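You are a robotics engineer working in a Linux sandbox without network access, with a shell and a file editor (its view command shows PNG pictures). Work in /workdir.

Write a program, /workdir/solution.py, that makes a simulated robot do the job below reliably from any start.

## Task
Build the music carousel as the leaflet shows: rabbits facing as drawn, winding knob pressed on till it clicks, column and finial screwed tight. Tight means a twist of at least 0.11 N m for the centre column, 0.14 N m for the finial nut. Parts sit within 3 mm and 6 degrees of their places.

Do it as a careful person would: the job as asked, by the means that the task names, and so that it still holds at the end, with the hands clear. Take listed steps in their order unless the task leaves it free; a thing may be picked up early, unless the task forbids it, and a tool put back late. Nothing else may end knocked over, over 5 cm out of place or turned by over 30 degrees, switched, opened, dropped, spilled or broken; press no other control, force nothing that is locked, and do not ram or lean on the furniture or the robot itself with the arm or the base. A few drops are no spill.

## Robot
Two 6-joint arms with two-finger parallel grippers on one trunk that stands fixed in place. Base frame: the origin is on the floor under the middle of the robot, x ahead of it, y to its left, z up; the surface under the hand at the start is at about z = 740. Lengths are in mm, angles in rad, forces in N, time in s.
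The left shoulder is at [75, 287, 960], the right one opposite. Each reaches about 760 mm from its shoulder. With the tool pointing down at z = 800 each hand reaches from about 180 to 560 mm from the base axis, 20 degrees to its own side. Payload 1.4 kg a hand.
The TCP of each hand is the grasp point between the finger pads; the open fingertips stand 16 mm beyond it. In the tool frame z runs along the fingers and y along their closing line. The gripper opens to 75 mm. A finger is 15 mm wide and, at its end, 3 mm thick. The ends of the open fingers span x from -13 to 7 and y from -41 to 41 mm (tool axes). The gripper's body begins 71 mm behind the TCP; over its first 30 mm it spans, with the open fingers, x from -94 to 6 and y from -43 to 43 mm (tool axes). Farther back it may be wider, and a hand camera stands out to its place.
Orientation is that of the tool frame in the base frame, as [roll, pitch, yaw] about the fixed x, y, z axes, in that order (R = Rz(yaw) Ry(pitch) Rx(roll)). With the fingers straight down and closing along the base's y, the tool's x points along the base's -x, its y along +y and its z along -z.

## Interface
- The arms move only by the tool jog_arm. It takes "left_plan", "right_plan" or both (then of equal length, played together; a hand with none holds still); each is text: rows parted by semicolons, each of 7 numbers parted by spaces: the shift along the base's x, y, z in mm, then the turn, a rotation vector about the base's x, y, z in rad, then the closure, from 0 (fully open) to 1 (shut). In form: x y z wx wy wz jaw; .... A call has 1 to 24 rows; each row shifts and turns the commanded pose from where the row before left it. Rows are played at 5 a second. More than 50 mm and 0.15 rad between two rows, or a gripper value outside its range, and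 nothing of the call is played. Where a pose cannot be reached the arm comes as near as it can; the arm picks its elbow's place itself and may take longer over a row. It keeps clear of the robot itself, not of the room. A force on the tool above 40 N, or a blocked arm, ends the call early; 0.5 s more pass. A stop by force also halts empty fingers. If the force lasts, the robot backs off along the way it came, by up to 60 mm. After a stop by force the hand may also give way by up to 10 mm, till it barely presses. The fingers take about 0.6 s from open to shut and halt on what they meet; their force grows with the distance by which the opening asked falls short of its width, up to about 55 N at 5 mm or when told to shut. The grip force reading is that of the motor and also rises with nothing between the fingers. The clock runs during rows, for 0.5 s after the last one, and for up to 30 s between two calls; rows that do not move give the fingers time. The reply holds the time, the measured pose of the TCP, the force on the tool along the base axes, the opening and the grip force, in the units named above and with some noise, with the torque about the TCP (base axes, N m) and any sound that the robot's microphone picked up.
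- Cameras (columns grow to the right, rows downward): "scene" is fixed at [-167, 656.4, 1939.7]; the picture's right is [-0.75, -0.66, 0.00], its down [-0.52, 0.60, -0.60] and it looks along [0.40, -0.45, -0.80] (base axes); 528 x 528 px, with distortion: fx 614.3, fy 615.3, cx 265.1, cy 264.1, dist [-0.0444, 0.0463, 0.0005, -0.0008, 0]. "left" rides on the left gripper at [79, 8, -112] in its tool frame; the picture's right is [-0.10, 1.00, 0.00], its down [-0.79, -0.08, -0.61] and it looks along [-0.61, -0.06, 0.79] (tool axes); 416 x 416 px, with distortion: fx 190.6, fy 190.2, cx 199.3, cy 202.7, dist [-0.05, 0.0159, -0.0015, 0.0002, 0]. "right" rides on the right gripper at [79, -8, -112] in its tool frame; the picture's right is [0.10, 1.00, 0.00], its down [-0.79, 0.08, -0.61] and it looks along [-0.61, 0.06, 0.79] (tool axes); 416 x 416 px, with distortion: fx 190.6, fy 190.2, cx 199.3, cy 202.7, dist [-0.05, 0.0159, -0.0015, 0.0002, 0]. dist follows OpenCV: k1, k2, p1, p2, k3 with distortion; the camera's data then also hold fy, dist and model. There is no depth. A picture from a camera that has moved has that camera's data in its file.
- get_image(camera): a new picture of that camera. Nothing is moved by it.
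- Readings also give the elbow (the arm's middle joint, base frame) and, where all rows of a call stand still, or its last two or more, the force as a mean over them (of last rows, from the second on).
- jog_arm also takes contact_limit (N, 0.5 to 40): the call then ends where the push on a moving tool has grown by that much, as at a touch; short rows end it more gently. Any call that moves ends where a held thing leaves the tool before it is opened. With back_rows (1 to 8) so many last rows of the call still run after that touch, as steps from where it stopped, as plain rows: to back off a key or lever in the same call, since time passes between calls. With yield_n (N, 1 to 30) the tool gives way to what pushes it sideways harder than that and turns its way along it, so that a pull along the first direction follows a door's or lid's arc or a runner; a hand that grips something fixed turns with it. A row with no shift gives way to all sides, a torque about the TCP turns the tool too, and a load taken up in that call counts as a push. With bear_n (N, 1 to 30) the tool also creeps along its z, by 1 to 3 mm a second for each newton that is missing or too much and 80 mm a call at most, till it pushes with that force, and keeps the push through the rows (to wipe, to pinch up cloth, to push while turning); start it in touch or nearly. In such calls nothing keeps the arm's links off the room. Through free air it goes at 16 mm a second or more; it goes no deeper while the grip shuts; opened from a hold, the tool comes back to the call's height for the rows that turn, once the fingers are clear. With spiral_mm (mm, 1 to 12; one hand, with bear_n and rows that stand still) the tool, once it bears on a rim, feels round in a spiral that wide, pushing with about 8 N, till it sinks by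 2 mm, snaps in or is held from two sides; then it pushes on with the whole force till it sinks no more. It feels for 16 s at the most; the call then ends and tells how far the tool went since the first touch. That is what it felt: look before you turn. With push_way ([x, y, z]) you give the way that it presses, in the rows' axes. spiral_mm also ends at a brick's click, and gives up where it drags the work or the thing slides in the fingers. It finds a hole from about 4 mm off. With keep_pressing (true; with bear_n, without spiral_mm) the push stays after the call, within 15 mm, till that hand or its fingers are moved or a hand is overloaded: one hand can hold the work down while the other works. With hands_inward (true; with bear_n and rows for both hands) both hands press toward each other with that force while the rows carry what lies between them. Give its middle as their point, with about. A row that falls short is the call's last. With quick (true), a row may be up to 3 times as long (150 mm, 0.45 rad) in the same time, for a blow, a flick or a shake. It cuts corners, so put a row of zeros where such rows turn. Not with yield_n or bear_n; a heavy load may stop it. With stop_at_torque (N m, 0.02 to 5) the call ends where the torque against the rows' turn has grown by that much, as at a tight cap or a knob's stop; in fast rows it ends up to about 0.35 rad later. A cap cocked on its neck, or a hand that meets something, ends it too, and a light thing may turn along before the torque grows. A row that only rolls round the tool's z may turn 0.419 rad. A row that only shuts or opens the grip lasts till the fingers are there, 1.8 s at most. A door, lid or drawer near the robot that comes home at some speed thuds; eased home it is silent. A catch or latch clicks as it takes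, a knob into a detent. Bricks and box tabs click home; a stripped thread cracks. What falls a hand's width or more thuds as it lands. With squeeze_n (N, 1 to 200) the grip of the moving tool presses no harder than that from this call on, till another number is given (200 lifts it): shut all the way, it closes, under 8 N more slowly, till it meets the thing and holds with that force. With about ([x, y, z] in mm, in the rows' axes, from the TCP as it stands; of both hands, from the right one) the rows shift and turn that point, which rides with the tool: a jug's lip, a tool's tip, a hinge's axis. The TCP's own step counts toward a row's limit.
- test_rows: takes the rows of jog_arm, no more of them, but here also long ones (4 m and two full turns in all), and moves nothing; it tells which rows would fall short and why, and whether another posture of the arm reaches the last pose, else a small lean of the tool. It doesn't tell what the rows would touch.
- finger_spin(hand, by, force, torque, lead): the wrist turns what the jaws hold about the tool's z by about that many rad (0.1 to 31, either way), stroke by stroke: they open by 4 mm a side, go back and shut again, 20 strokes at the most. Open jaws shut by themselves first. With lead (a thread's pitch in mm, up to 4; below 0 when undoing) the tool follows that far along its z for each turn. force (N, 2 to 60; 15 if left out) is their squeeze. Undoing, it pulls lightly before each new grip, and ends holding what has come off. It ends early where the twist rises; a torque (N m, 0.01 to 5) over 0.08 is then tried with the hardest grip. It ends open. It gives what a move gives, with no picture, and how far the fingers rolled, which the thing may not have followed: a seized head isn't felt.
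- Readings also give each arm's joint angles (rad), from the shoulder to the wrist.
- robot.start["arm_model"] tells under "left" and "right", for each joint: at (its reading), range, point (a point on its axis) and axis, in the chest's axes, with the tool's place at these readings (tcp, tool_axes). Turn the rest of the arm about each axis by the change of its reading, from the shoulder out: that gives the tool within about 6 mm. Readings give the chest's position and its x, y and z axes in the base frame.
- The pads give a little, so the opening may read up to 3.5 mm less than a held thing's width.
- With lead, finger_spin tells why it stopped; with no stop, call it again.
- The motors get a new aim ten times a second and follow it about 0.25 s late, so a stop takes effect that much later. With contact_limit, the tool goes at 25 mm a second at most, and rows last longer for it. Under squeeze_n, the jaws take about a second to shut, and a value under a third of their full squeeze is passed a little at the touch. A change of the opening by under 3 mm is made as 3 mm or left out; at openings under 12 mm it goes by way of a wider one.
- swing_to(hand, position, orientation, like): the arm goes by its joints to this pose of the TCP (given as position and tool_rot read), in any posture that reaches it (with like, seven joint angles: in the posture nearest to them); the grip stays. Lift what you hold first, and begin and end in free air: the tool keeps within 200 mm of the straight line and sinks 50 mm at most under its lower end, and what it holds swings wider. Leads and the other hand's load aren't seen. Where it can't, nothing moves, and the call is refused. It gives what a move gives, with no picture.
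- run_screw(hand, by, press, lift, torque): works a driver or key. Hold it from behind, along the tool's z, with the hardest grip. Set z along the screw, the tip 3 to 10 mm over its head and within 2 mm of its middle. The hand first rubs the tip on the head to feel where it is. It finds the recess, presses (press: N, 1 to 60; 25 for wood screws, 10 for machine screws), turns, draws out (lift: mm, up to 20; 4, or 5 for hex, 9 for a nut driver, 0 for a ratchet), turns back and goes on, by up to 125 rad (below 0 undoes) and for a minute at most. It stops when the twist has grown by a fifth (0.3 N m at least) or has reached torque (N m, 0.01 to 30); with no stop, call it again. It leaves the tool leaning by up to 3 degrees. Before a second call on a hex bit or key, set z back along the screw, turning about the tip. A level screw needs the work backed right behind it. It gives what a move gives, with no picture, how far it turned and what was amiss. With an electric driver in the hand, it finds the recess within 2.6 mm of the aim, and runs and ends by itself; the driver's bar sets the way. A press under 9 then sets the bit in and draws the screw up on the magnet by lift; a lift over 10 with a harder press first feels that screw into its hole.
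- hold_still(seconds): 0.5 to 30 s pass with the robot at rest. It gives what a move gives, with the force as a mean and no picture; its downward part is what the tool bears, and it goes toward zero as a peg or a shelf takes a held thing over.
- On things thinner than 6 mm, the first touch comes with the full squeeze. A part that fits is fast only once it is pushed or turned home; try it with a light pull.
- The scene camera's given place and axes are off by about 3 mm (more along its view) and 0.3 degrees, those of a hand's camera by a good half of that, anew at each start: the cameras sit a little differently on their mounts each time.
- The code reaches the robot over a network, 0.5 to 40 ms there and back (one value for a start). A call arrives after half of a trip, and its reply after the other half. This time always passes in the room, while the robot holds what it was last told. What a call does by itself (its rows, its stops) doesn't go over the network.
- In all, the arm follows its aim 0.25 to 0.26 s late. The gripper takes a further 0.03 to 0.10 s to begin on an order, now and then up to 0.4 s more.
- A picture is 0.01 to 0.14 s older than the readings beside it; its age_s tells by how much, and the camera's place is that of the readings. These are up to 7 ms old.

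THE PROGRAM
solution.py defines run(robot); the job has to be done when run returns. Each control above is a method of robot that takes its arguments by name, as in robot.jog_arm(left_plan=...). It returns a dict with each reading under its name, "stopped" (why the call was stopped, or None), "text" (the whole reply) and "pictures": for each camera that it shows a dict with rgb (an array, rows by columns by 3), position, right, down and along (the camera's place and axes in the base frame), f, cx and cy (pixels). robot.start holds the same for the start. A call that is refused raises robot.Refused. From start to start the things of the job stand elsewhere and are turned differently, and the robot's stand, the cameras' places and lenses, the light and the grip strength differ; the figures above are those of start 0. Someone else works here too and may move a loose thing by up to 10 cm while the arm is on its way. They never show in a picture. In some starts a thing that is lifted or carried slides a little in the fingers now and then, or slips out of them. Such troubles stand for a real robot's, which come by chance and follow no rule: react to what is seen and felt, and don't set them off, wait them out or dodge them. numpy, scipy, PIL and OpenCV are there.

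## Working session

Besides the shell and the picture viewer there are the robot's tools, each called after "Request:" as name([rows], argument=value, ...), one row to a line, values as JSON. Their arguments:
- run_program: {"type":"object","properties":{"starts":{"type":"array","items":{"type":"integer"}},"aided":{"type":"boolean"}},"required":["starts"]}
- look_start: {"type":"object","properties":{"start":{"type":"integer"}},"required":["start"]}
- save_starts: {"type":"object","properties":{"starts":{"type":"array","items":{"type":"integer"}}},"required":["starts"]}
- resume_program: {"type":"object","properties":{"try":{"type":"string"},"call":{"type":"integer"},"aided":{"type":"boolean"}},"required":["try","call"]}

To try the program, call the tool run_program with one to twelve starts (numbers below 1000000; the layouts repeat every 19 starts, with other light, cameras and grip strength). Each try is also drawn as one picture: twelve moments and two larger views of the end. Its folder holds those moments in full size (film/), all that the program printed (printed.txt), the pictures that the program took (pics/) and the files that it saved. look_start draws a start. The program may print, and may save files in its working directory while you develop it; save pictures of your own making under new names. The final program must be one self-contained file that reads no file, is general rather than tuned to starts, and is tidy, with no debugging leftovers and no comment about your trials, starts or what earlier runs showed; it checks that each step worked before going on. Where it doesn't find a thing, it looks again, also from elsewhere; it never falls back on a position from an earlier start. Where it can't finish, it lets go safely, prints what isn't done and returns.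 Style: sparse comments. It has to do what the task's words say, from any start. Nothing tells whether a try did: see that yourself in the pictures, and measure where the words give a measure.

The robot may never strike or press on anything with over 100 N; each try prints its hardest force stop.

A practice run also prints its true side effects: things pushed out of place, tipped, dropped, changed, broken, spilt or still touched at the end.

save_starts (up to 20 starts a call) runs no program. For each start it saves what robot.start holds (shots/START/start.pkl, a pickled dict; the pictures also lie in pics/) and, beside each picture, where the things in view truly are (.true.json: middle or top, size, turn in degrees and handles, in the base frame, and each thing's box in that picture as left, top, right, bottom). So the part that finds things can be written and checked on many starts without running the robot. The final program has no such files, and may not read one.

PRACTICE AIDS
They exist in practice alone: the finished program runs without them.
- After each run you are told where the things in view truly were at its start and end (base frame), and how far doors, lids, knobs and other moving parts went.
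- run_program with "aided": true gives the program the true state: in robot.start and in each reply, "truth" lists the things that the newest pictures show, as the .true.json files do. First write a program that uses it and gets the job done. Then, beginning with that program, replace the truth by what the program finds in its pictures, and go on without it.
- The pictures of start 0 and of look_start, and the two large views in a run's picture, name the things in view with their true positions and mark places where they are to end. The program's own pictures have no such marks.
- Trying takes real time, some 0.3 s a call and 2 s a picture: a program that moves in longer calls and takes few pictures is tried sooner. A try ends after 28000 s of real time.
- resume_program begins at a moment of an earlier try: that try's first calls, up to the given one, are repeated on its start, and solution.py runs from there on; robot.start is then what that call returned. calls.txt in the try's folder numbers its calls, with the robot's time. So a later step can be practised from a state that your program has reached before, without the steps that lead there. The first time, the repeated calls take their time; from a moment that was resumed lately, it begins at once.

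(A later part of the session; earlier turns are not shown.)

Request:
run_program(starts=[1,8,5,3,12,7], aided=true)

```text
start 1: the program ran to its end; ended at 292 s after 210 calls; force stops 0; side effects: mc idler is still touched; picture: runs/023_start1/film.png
truly, at the start (base frame, mm): music box case middle [525.0, 95.0, 785.0], turned -83.0 degrees; clockwork movement middle [399.0, 280.0, 773.0], turned -89.0 degrees; small gear middle [402.0, 355.0, 752.0], turned -89.0 degrees; large gear middle [405.0, 440.0, 752.0], turned -89.0 degrees; carousel deck middle [560.0, 449.0, 756.0], turned -89.0 degrees; carousel turntable middle [590.0, -180.0, 754.0], turned -90.0 degrees; little tree middle [524.0, 288.0, 769.0], turned -89.0 degrees; little tree middle [594.0, 289.0, 769.0], turned -89.0 degrees; wooden rabbit middle [470.0, -150.0, 768.0], turned -90.0 degrees; brass pole middle [405.0, -150.0, 779.0], turned -90.0 degrees; wooden rabbit middle [470.0, -215.0, 768.0], turned -90.0 degrees; brass pole middle [405.0, -205.0, 779.0], turned -90.0 degrees; wooden rabbit middle [470.0, -280.0, 768.0], turned -90.0 degrees; brass pole middle [405.0, -260.0, 779.0], turned -90.0 degrees; wooden rabbit middle [470.0, -345.0, 768.0], turned -90.0 degrees; brass pole middle [405.0, -315.0, 779.0], turned -90.0 degrees
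truly, at the end (base frame, mm): music box case middle [407.0, -10.0, 785.0], turned -90.0 degrees; clockwork movement middle [378.0, 48.0, 777.0], turned -90.0 degrees; small gear middle [390.0, 18.0, 777.0], turned -102.0 degrees; large gear middle [407.0, -30.0, 773.0], turned -90.0 degrees; carousel deck middle [560.0, 449.0, 756.0], turned -89.0 degrees; carousel turntable middle [590.0, -180.0, 754.0], turned -90.0 degrees; little tree middle [594.0, 289.0, 769.0], turned -89.0 degrees; wooden rabbit middle [470.0, -150.0, 768.0], turned -90.0 degrees; brass pole middle [405.0, -150.0, 779.0], turned -90.0 degrees; wooden rabbit middle [470.0, -215.0, 768.0], turned -90.0 degrees; brass pole middle [405.0, -205.0, 779.0], turned -90.0 degrees; wooden rabbit middle [470.0, -280.0, 768.0], turned -90.0 degrees; brass pole middle [405.0, -260.0, 779.0], turned -90.0 degrees; wooden rabbit middle [470.0, -345.0, 768.0], turned -90.0 degrees; brass pole middle [405.0, -315.0, 779.0], turned -90.0 degrees; striped canopy middle [590.0, -325.0, 762.0], turned -90.0 degrees
Traceback (most recent call last):
  File "solution.py", line 1523, in run
    step(*args)
    ~~~~^^^^^^^
  File "solution.py", line 1356, in mount
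    self.insert(arm, seat, entry, down)
    ~~~~~~~~~~~^^^^^^^^^^^^^^^^^^^^^^^^
  File "solution.py", line 1315, in insert
    raise Trouble(f"the {part.kind} doesn't go in")
<run_path>.Trouble: the small gear doesn't go in

start 8: the program ran to its end; ended at 199 s after 154 calls; force stops 1, the hardest at 40 N; side effects: mc idler is still touched; picture: runs/023_start8/film.png
truly, at the start (base frame, mm): music box case middle [448.0, -321.0, 785.0], turned -74.0 degrees; clockwork movement middle [343.0, -99.0, 773.0], turned -89.0 degrees; small gear middle [346.0, -24.0, 752.0], turned -89.0 degrees; large gear middle [349.0, 62.0, 752.0], turned -89.0 degrees; carousel deck middle [504.0, 70.0, 756.0], turned -89.0 degrees; carousel turntable middle [533.0, -554.0, 754.0], turned -88.0 degrees; little tree middle [467.0, -91.0, 769.0], turned -89.0 degrees; little tree middle [537.0, -89.0, 769.0], turned -89.0 degrees; wooden rabbit middle [412.0, -528.0, 768.0], turned -88.0 degrees; brass pole middle [347.0, -530.0, 779.0], turned -88.0 degrees; wooden rabbit middle [414.0, -593.0, 768.0], turned -88.0 degrees; brass pole middle [349.0, -585.0, 779.0], turned -88.0 degrees; wooden rabbit middle [416.0, -658.0, 768.0], turned -88.0 degrees; brass pole middle [350.0, -640.0, 779.0], turned -88.0 degrees; wooden rabbit middle [418.0, -722.0, 768.0], turned -88.0 degrees; brass pole middle [352.0, -695.0, 779.0], turned -88.0 degrees
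truly, at the end (base frame, mm): music box case middle [448.0, -321.0, 785.0], turned -74.0 degrees; clockwork movement middle [405.0, -273.0, 777.0], turned -74.0 degrees; small gear middle [429.0, -296.0, 788.0], turned -62.0 degrees; large gear middle [453.0, -341.0, 773.0], turned -74.0 degrees; carousel deck middle [504.0, 70.0, 756.0], turned -89.0 degrees; carousel turntable middle [533.0, -554.0, 754.0], turned -88.0 degrees; little tree middle [467.0, -91.0, 769.0], turned -89.0 degrees; little tree middle [537.0, -89.0, 769.0], turned -89.0 degrees; wooden rabbit middle [412.0, -528.0, 768.0], turned -88.0 degrees; brass pole middle [347.0, -530.0, 779.0], turned -88.0 degrees; wooden rabbit middle [414.0, -593.0, 768.0], turned -88.0 degrees; brass pole middle [349.0, -585.0, 779.0], turned -88.0 degrees; wooden rabbit middle [416.0, -658.0, 768.0], turned -88.0 degrees; brass pole middle [350.0, -640.0, 779.0], turned -88.0 degrees; wooden rabbit middle [418.0, -722.0, 768.0], turned -88.0 degrees; brass pole middle [352.0, -695.0, 779.0], turned -88.0 degrees
Traceback (most recent call last):
  File "solution.py", line 1523, in run
    step(*args)
    ~~~~^^^^^^^
  File "solution.py", line 1356, in mount
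    self.insert(arm, seat, entry, down)
    ~~~~~~~~~~~^^^^^^^^^^^^^^^^^^^^^^^^
  File "solution.py", line 1297, in insert
    arm.line(goal(deep, *aim), 1.7, point)
    ~~~~~~~~^^^^^^^^^^^^^^^^^^^^^^^^^^^^^^
  File "solution.py", line 951, in line
    self.follow(self.straight(self.pose(), T, pace, point, push), rest)
    ~~~~~~~~~~~^^^^^^^^^^^^^^^^^^^^^^^^^^^^^^^^^^^^^^^^^^^^^^^^^^^^^^^^
  File "solution.py", line 916, in follow
    return self.play_rows(rows + [np.zeros(6)] * rest, **options)
           ~~~~~~~~~~~~~~^^^^^^^^^^^^^^^^^^^^^^^^^^^^^^^^^^^^^^^^
  File "solution.py", line 926, in play_rows
    raise Trouble(f"the {self.hand} arm was stopped: {self.reply['stopped']}")
<run_path>.Trouble: the right arm was stopped: stopped in row 10 (right hand): the force on the tool passed its limit at 40 N (the readings are from after the stop); the commanded pose is now the measured one

start 5: the program ran to its end; ended at 33 s after 16 calls; force stops 0; side effects: none; picture: runs/023_start5/film.png
truly, at the start (base frame, mm): music box case middle [560.0, 14.0, 785.0], turned -103.0 degrees; clockwork movement middle [387.0, 236.0, 773.0], turned -93.0 degrees; small gear middle [397.0, 311.0, 752.0], turned -93.0 degrees; large gear middle [407.0, 395.0, 752.0], turned -93.0 degrees; carousel deck middle [562.0, 391.0, 756.0], turned -93.0 degrees; carousel turntable middle [582.0, -225.0, 754.0], turned -89.0 degrees; little tree middle [512.0, 233.0, 769.0], turned -93.0 degrees; little tree middle [582.0, 229.0, 769.0], turned -93.0 degrees; wooden rabbit middle [462.0, -196.0, 768.0], turned -89.0 degrees; brass pole middle [397.0, -197.0, 779.0], turned -89.0 degrees; wooden rabbit middle [463.0, -261.0, 768.0], turned -89.0 degrees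; brass pole middle [397.0, -252.0, 779.0], turned -89.0 degrees; wooden rabbit middle [463.0, -326.0, 768.0], turned -89.0 degrees; brass pole middle [398.0, -307.0, 779.0], turned -89.0 degrees; wooden rabbit middle [464.0, -391.0, 768.0], turned -89.0 degrees; brass pole middle [399.0, -362.0, 779.0], turned -89.0 degrees
truly, at the end (base frame, mm): music box case middle [469.0, 28.0, 785.0], turned -95.0 degrees; clockwork movement middle [387.0, 236.0, 773.0], turned -93.0 degrees; small gear middle [397.0, 311.0, 752.0], turned -93.0 degrees; large gear middle [407.0, 395.0, 752.0], turned -93.0 degrees; carousel deck middle [562.0, 391.0, 756.0], turned -93.0 degrees; carousel turntable middle [582.0, -225.0, 754.0], turned -89.0 degrees; little tree middle [512.0, 233.0, 769.0], turned -93.0 degrees; little tree middle [582.0, 229.0, 769.0], turned -93.0 degrees; wooden rabbit middle [462.0, -196.0, 768.0], turned -89.0 degrees; brass pole middle [397.0, -197.0, 779.0], turned -89.0 degrees; wooden rabbit middle [463.0, -261.0, 768.0], turned -89.0 degrees; brass pole middle [397.0, -252.0, 779.0], turned -89.0 degrees; wooden rabbit middle [463.0, -326.0, 768.0], turned -89.0 degrees; brass pole middle [398.0, -307.0, 779.0], turned -89.0 degrees; wooden rabbit middle [464.0, -391.0, 768.0], turned -89.0 degrees; brass pole middle [399.0, -362.0, 779.0], turned -89.0 degrees
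Traceback (most recent call last):
  File "solution.py", line 1523, in run
    step(*args)
    ~~~~^^^^^^^
  File "solution.py", line 1253, in draw_case
    self.take(arm, self.case, hold, 8, 44)
    ~~~~~~~~~^^^^^^^^^^^^^^^^^^^^^^^^^^^^^
  File "solution.py", line 1213, in take
    raise Trouble(f"the {part.kind} isn't where it was")
<run_path>.Trouble: the case isn't where it was

start 3: the program ran to its end; ended at 255 s after 182 calls; force stops 1, the hardest at 42 N; side effects: mc idler is still touched; picture: runs/023_start3/film.png
truly, at the start (base frame, mm): music box case middle [525.0, 40.0, 785.0], turned -94.0 degrees; clockwork movement middle [381.0, 210.0, 773.0], turned -83.0 degrees; small gear middle [377.0, 285.0, 752.0], turned -83.0 degrees; large gear middle [372.0, 370.0, 752.0], turned -83.0 degrees; carousel deck middle [525.0, 394.0, 756.0], turned -83.0 degrees; carousel turntable middle [590.0, -230.0, 754.0], turned -90.0 degrees; little tree middle [505.0, 230.0, 769.0], turned -83.0 degrees; little tree middle [574.0, 238.0, 769.0], turned -83.0 degrees; wooden rabbit middle [470.0, -200.0, 768.0], turned -90.0 degrees; brass pole middle [405.0, -200.0, 779.0], turned -90.0 degrees; brass pole middle [405.0, -255.0, 779.0], turned -90.0 degrees; wooden rabbit middle [470.0, -330.0, 768.0], turned -90.0 degrees; brass pole middle [405.0, -310.0, 779.0], turned -90.0 degrees; wooden rabbit middle [470.0, -395.0, 768.0], turned -90.0 degrees; brass pole middle [405.0, -365.0, 779.0], turned -90.0 degrees; striped canopy middle [590.0, -375.0, 762.0], turned -90.0 degrees
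truly, at the end (base frame, mm): music box case middle [346.0, -14.0, 785.0], turned -84.0 degrees; clockwork movement middle [311.0, 41.0, 777.0], turned -84.0 degrees; small gear middle [334.0, 9.0, 786.0], turned -94.0 degrees; large gear middle [348.0, -34.0, 773.0], turned -84.0 degrees; carousel deck middle [525.0, 394.0, 756.0], turned -83.0 degrees; carousel turntable middle [590.0, -230.0, 754.0], turned -90.0 degrees; little tree middle [505.0, 230.0, 769.0], turned -83.0 degrees; little tree middle [574.0, 238.0, 769.0], turned -83.0 degrees; wooden rabbit middle [470.0, -200.0, 768.0], turned -90.0 degrees; brass pole middle [405.0, -200.0, 779.0], turned -90.0 degrees; wooden rabbit middle [470.0, -265.0, 768.0], turned -90.0 degrees; brass pole middle [405.0, -255.0, 779.0], turned -90.0 degrees; wooden rabbit middle [470.0, -330.0, 768.0], turned -90.0 degrees; brass pole middle [405.0, -310.0, 779.0], turned -90.0 degrees; wooden rabbit middle [470.0, -395.0, 768.0], turned -90.0 degrees; brass pole middle [405.0, -365.0, 779.0], turned -90.0 degrees
Traceback (most recent call last):
  File "solution.py", line 1523, in run
    step(*args)
    ~~~~^^^^^^^
  File "solution.py", line 1356, in mount
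    self.insert(arm, seat, entry, down)
    ~~~~~~~~~~~^^^^^^^^^^^^^^^^^^^^^^^^
  File "solution.py", line 1297, in insert
    arm.line(goal(deep, *aim), 1.7, point)
    ~~~~~~~~^^^^^^^^^^^^^^^^^^^^^^^^^^^^^^
  File "solution.py", line 951, in line
    self.follow(self.straight(self.pose(), T, pace, point, push), rest)
    ~~~~~~~~~~~^^^^^^^^^^^^^^^^^^^^^^^^^^^^^^^^^^^^^^^^^^^^^^^^^^^^^^^^
  File "solution.py", line 916, in follow
    return self.play_rows(rows + [np.zeros(6)] * rest, **options)
           ~~~~~~~~~~~~~~^^^^^^^^^^^^^^^^^^^^^^^^^^^^^^^^^^^^^^^^
  File "solution.py", line 926, in play_rows
    raise Trouble(f"the {self.hand} arm was stopped: {self.reply['stopped']}")
<run_path>.Trouble: the left arm was stopped: stopped in row 8 (left hand): the force on the tool passed its limit at 42 N (the readings are from after the stop); the commanded pose is now the measured one

start 12: the program ran to its end; ended at 659 s after 447 calls; force stops 0; side effects: none; picture: runs/023_start12/film.png
truly, at the start (base frame, mm): music box case middle [466.0, -312.0, 785.0], turned -110.0 degrees; clockwork movement middle [338.0, -96.0, 773.0], turned -90.0 degrees; small gear middle [343.0, -21.0, 752.0], turned -90.0 degrees; large gear middle [348.0, 64.0, 752.0], turned -90.0 degrees; carousel deck middle [503.0, 70.0, 756.0], turned -90.0 degrees; carousel turntable middle [544.0, -570.0, 754.0], turned -90.0 degrees; little tree middle [463.0, -90.0, 769.0], turned -90.0 degrees; little tree middle [533.0, -90.0, 769.0], turned -90.0 degrees; wooden rabbit middle [424.0, -540.0, 768.0], turned -90.0 degrees; brass pole middle [359.0, -540.0, 779.0], turned -90.0 degrees; wooden rabbit middle [424.0, -605.0, 768.0], turned -90.0 degrees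; brass pole middle [359.0, -595.0, 779.0], turned -90.0 degrees; wooden rabbit middle [424.0, -670.0, 768.0], turned -90.0 degrees; brass pole middle [359.0, -650.0, 779.0], turned -90.0 degrees; wooden rabbit middle [424.0, -735.0, 768.0], turned -90.0 degrees; brass pole middle [359.0, -705.0, 779.0], turned -90.0 degrees
truly, at the end (base frame, mm): music box case middle [479.0, -308.0, 785.0], turned -116.0 degrees; carousel deck middle [479.0, -308.0, 789.0], turned -116.0 degrees; carousel turntable middle [471.0, -326.0, 809.0], turned -113.0 degrees; little tree middle [527.0, -249.0, 813.0], turned -116.0 degrees; little tree middle [551.0, -285.0, 813.0], turned -116.0 degrees; wooden rabbit middle [438.0, -312.0, 829.0], turned -113.0 degrees; brass pole middle [359.0, -540.0, 779.0], turned -90.0 degrees; wooden rabbit middle [457.0, -359.0, 829.0], turned -23.0 degrees; brass pole middle [359.0, -595.0, 779.0], turned -90.0 degrees; wooden rabbit middle [510.0, -326.0, 829.0], turned 67.0 degrees; brass pole middle [359.0, -650.0, 779.0], turned -90.0 degrees; wooden rabbit middle [424.0, -735.0, 768.0], turned -90.0 degrees; brass pole middle [359.0, -705.0, 779.0], turned -90.0 degrees; striped canopy middle [544.0, -715.0, 762.0], turned -90.0 degrees; winding knob middle [480.0, -244.0, 801.0], turned 94.0 degrees; centre column middle [471.0, -326.0, 867.0], turned -26.0 degrees
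Traceback (most recent call last):
  File "solution.py", line 1523, in run
    step(*args)
    ~~~~^^^^^^^
  File "solution.py", line 1359, in mount
    self.leave(arm, seat, down)
    ~~~~~~~~~~^^^^^^^^^^^^^^^^^
  File "solution.py", line 1340, in leave
    raise Trouble(f"the {part.kind} isn't down in its seat")
<run_path>.Trouble: the rabbit isn't down in its seat

start 7: the program ran to its end; ended at 180 s after 120 calls; force stops 1, the hardest at 40 N; side effects: mc idler is still touched; picture: runs/023_start7/film.png
truly, at the start (base frame, mm): music box case middle [552.0, 13.0, 785.0], turned -80.0 degrees; clockwork movement middle [402.0, 236.0, 773.0], turned -92.0 degrees; small gear middle [409.0, 310.0, 752.0], turned -92.0 degrees; large gear middle [417.0, 395.0, 752.0], turned -92.0 degrees; carousel deck middle [573.0, 395.0, 756.0], turned -92.0 degrees; carousel turntable middle [587.0, -221.0, 754.0], turned -88.0 degrees; little tree middle [527.0, 236.0, 769.0], turned -92.0 degrees; little tree middle [597.0, 234.0, 769.0], turned -92.0 degrees; wooden rabbit middle [465.0, -196.0, 768.0], turned -88.0 degrees; brass pole middle [401.0, -199.0, 779.0], turned -88.0 degrees; wooden rabbit middle [468.0, -261.0, 768.0], turned -88.0 degrees; brass pole middle [403.0, -254.0, 779.0], turned -88.0 degrees; wooden rabbit middle [471.0, -326.0, 768.0], turned -88.0 degrees; brass pole middle [405.0, -309.0, 779.0], turned -88.0 degrees; wooden rabbit middle [473.0, -391.0, 768.0], turned -88.0 degrees; brass pole middle [407.0, -364.0, 779.0], turned -88.0 degrees
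truly, at the end (base frame, mm): music box case middle [354.0, 2.0, 785.0], turned -75.0 degrees; clockwork movement middle [312.0, 51.0, 777.0], turned -75.0 degrees; small gear middle [329.0, 26.0, 788.0], turned -75.0 degrees; large gear middle [359.0, -17.0, 773.0], turned -75.0 degrees; carousel deck middle [573.0, 395.0, 756.0], turned -92.0 degrees; carousel turntable middle [587.0, -221.0, 754.0], turned -88.0 degrees; little tree middle [527.0, 236.0, 769.0], turned -92.0 degrees; little tree middle [597.0, 234.0, 769.0], turned -92.0 degrees; wooden rabbit middle [465.0, -196.0, 768.0], turned -88.0 degrees; brass pole middle [401.0, -199.0, 779.0], turned -88.0 degrees; wooden rabbit middle [468.0, -261.0, 768.0], turned -88.0 degrees; brass pole middle [403.0, -254.0, 779.0], turned -88.0 degrees; wooden rabbit middle [471.0, -326.0, 768.0], turned -88.0 degrees; brass pole middle [405.0, -309.0, 779.0], turned -88.0 degrees; wooden rabbit middle [473.0, -391.0, 768.0], turned -88.0 degrees; brass pole middle [407.0, -364.0, 779.0], turned -88.0 degrees
Traceback (most recent call last):
  File "solution.py", line 1523, in run
    step(*args)
    ~~~~^^^^^^^
  File "solution.py", line 1356, in mount
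    self.insert(arm, seat, entry, down)
    ~~~~~~~~~~~^^^^^^^^^^^^^^^^^^^^^^^^
  File "solution.py", line 1296, in insert
    self.align(arm, lambda: goal(level + 4, *aim), point, 0.9)
    ~~~~~~~~~~^^^^^^^^^^^^^^^^^^^^^^^^^^^^^^^^^^^^^^^^^^^^^^^^
  File "solution.py", line 1085, in align
    self.settle(arm, goal, point, 0.8 * within)
    ~~~~~~~~~~~^^^^^^^^^^^^^^^^^^^^^^^^^^^^^^^^
  File "solution.py", line 1076, in settle
    arm.line(goal(), pace, point)
    ~~~~~~~~^^^^^^^^^^^^^^^^^^^^^
  File "solution.py", line 951, in line
    self.follow(self.straight(self.pose(), T, pace, point, push), rest)
    ~~~~~~~~~~~^^^^^^^^^^^^^^^^^^^^^^^^^^^^^^^^^^^^^^^^^^^^^^^^^^^^^^^^
  File "solution.py", line 916, in follow
    return self.play_rows(rows + [np.zeros(6)] * rest, **options)
           ~~~~~~~~~~~~~~^^^^^^^^^^^^^^^^^^^^^^^^^^^^^^^^^^^^^^^^
  File "solution.py", line 926, in play_rows
    raise Trouble(f"the {self.hand} arm was stopped: {self.reply['stopped']}")
<run_path>.Trouble: the left arm was stopped: stopped in row 2 (left hand): the force on the tool passed its limit at 40 N (the readings are from after the stop); the commanded pose is now the measured one
```

```bash
cd /workdir; ls; ls dev runs | head -100; wc -l dev/p*.py
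```

```text
dev
pics
runs
shots
solution.py
start0
sv
v
dev:
L
ba.py
ba1.pkl
ba2.pkl
ba3.pkl
base0.py
build.py
cam0.py
crop.py
devhook.py
gfit.py
gfit2.py
grip.pkl
kin.pkl
lag.py
lib.py
lib0.py
mont.py
p0_head.py
p1_shape.py
p2_parts.py
p3_view.py
p4_kin.py
p5_world.py
p6_find.py
p7_arm.py
p8_job.py
pm.py
refine.py
show.py
tr.py

runs:
002_start3
003_start3
004_start8
005_start8
006_start8
008_start0
009_start0
010_start0
011_start0
012_start0
013_start0
014_start0
015_start0
016_start0
017_start0
018_start0
019_start0
020_start0
021_start1
021_start3
021_start5
021_start8
023_start1
023_start12
023_start3
023_start5
023_start7
023_start8
   68 dev/p0_head.py
  123 dev/p1_shape.py
  112 dev/p2_parts.py
  136 dev/p3_view.py
   67 dev/p4_kin.py
  184 dev/p5_world.py
  123 dev/p6_find.py
  154 dev/p7_arm.py
  490 dev/p8_job.py
   58 dev/pm.py
 1515 total
```

```bash
cd /workdir; cat dev/p7_arm.py
```

```text
# ---------------------------------------------------------------- arms

FRICTION = np.array([1.5, 5, 3.5, 2, 2.3, 2]) / 1000
# The true joint angles differ from the readings by a fixed part, a wandering part, flex under weight and backlash.
FIXED, WANDER = np.array([20, 20, 20, 35, 35, 35]) / 1000, np.array([2, 2, 2, 4, 4, 4]) / 1000
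FLEX, BACKLASH = np.array([0, 1, 1, 4, 4, 0]) / 1000, np.array([1.5, 0.3, 0.3, 1, 1.5, 1.5]) / 1000
PLAY = 0.0025
PADS = (0, 0, 10)


class Trouble(Exception):
    pass


class Arm:
    """An arm with its camera. Poses are true ones: the readings, corrected by what the pictures have shown."""
    ESTIMATES = ("errors",)

    def __init__(self, robot, world, hand):
        self.robot, self.world, self.hand, side = robot, world, hand, SIDE[hand]
        self.errors = np.r_[np.zeros(18), PLAY, np.zeros(5)]
        world.enrol(self, np.r_[FIXED, WANDER, FLEX, BACKLASH])
        self.play, self.lead, self.travelled = np.zeros((3, 6))
        self.q, self.jaw, self.held, self.touching, self.clicked = None, 0.0, None, False, False
        self.fingers = [Thing("finger", self, at(), finger_shape(s, s != side)) for s in (-1, 1)]
        self.gripper = self.fingers + [Thing("palm", self, at(), palm_shape(side))]
        self.read(robot.start)
        self.command = forward(hand, self.q)
        self.mount = inv(self.command) @ View(robot.start["pictures"][hand]).given
        self.camera = world.enrol(Thing("camera", self, self.mount), spread(1.4, 1.4, 0.2, 0.2))

    def terms(self, q, play):
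        return np.hstack([np.eye(6), np.eye(6), np.diag(weight_torques(self.hand, q)), -np.diag(play)])

    def angles(self):
        return self.q + self.basis @ self.errors

    def pose(self):
        return forward(self.hand, self.angles())

    def shift(self, d):
        self.errors = self.errors + d

    def twists(self, size):
        M = np.zeros((6, size))
        M[:, self.index] = jacobian(self.hand, self.angles(), np.zeros(3)) @ self.basis
        return M

    def played(self, play, step):
        return np.clip(play + step / PLAY, -1, 1)

    def note(self, q):
        if self.q is not None:
            self.play = self.played(self.play, q - self.q)
            self.travelled = self.travelled + np.abs(q - self.q)
        self.q, self.basis = q, self.terms(q, self.play)

    def read(self, reply):
        self.reply, self.opening = reply, reply[self.hand + "_opening"]
        R = Rotation.from_euler("xyz", reply[self.hand + "_tool_rot"]).as_matrix()
        self.note(joints(self.hand, pose(R, reply[self.hand + "_position"])))
        for finger, side in zip(self.fingers, (-1, 1)):
            finger.local = at(0, side * self.opening / 2)
        self.clicked |= any(line.startswith("heard") and ("snap" in line or "click" in line)
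                            for line in reply["text"].splitlines())
        if "commanded pose is now the measured" in (reply.get("stopped") or ""):
            self.command, self.lead = forward(self.hand, self.q), np.zeros(6)

    def look(self, calibrate=False):
        view = View(self.robot.get_image(camera=self.hand)["pictures"][self.hand])
        self.note(joints(self.hand, view.given @ inv(self.mount)))
        keep = np.ones(24)
        keep[6:12] = np.exp(-norm(self.travelled) / 1.5 - 0.004)
        self.world.evolve(self, keep, np.r_[np.zeros(6), WANDER, np.zeros(12)] * np.sqrt(1 - keep ** 2))
        self.errors, self.travelled = self.errors * keep, np.zeros(6)
        if calibrate:
            self.world.observe(view, self.camera, self.gripper, self.gripper)
        self.world.observe(view, self.camera, self.world.things, self.gripper)
        return view

    def follow(self, path, rest=1, **options):
        """Plays a row for each set of true joint angles, leading each joint by its friction and by the load."""
        rows, before, play = [], self.q, self.play
        lag = joints(self.hand, self.command) - self.lead - before
        excess = lag - np.clip(lag, -FRICTION, FRICTION)
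        if path and not self.touching:
            share = 1 if norm(jacobian(self.hand, before)[:3] @ excess) > 2 else 0.6
            self.command = forward(self.hand, joints(self.hand, self.command) - share * excess)
        lag -= excess
        for goal, load in path:
            moving = goal - before - self.terms(goal, play) @ self.errors
            play = self.played(play, moving * (1 + 3 * (np.abs(moving) > 0.001)))
            q = goal - self.terms(goal, play) @ self.errors
            lag, before = np.clip(lag + 2 * (q - before), -FRICTION, FRICTION), q
            self.lead = jacobian(self.hand, q).T @ load / STIFFNESS
            d = gap(forward(self.hand, q + lag + self.lead), self.command)
            pieces = int(max(norm(d[:3]) / 49, norm(d[3:]) / 0.147)) + 1
            for _ in range(pieces):
                rows.append(np.r_[np.round(d[:3] / pieces, 1), np.round(d[3:] / pieces, 3)])
                self.command = nudged(self.command, rows[-1])
        return self.play_rows(rows + [np.zeros(6)] * rest, **options)

    def play_rows(self, rows, **options):
        for i in range(0, len(rows), 24):
            plan = ";".join(" ".join(f"{v:.3f}" for v in (*row, self.jaw)) for row in rows[i:i + 24])
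            self.read(self.robot.jog_arm(**{self.hand + "_plan": plan}, **options))
            if self.reply["stopped"]:
                self.command, self.lead = forward(self.hand, self.q), np.zeros(6)
                if "stop_at_torque" in options:
                    return False
                raise Trouble(f"the {self.hand} arm was stopped: {self.reply['stopped']}")
        return True

    def solve(self, T, point):
        """Joint angles for T. A small step sideways is left to the wrist, as the first joint has backlash."""
        q, first = joints(self.hand, T), self.angles()[0]
        if abs(q[0] - first) < 0.004:
            J = jacobian(self.hand, q, apply(T, point)) * np.array([1, 1, 1, 8, 8, 8])[:, None]
            q += np.r_[1, -np.linalg.lstsq(J[:, 1:], J[:, 0], rcond=None)[0]] * (first - q[0])
        return np.clip(q, LOW, HIGH)

    def straight(self, start, T, pace, point=PADS, push=0.0):
        """A straight path at about pace mm a row, which ends pushing down with a force."""
        d = gap(T, start)
        count = int(max(norm(d[:3]), norm(d[3:]) * 250) / pace) + 1
        load = np.r_[0, 0, -push, np.cross(T[:3, :3] @ point, [0, 0, -push])]
        return [(self.solve(nudged(start, d * u), point), load * u) for u in np.arange(1, count + 1) / count]

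    def arc(self, a, b):
        """A path between two sets of joint angles that starts and ends gently."""
        d = gap(forward(self.hand, b), forward(self.hand, a))
        count = int(max(norm(d[:3]) / 28, np.abs(b - a).max() / 0.085, norm(d[3:]) / 0.085)) + 2
        return [(a + (b - a) * u, np.zeros(6)) for u in (1 - np.cos(np.pi * np.arange(1, count + 1) / count)) / 2]

    def line(self, T, pace=12.0, point=PADS, push=0.0, rest=1):
        self.follow(self.straight(self.pose(), T, pace, point, push), rest)

    def relax(self):
        self.touching = False
        self.line(self.pose())

    def grip(self, opening, squeeze=25):
        self.jaw = float(np.clip(1 - opening / 75, 0, 1))
        self.follow([], 2, squeeze_n=squeeze)

    def twist(self):
        """The mean torque about the vertical that the resting tool bears."""
        readings = []
        for _ in range(3):
            self.read(self.robot.hold_still(seconds=0.5))
            readings.append(self.reply[self.hand + "_moment"][2])
        return np.mean(readings)
```

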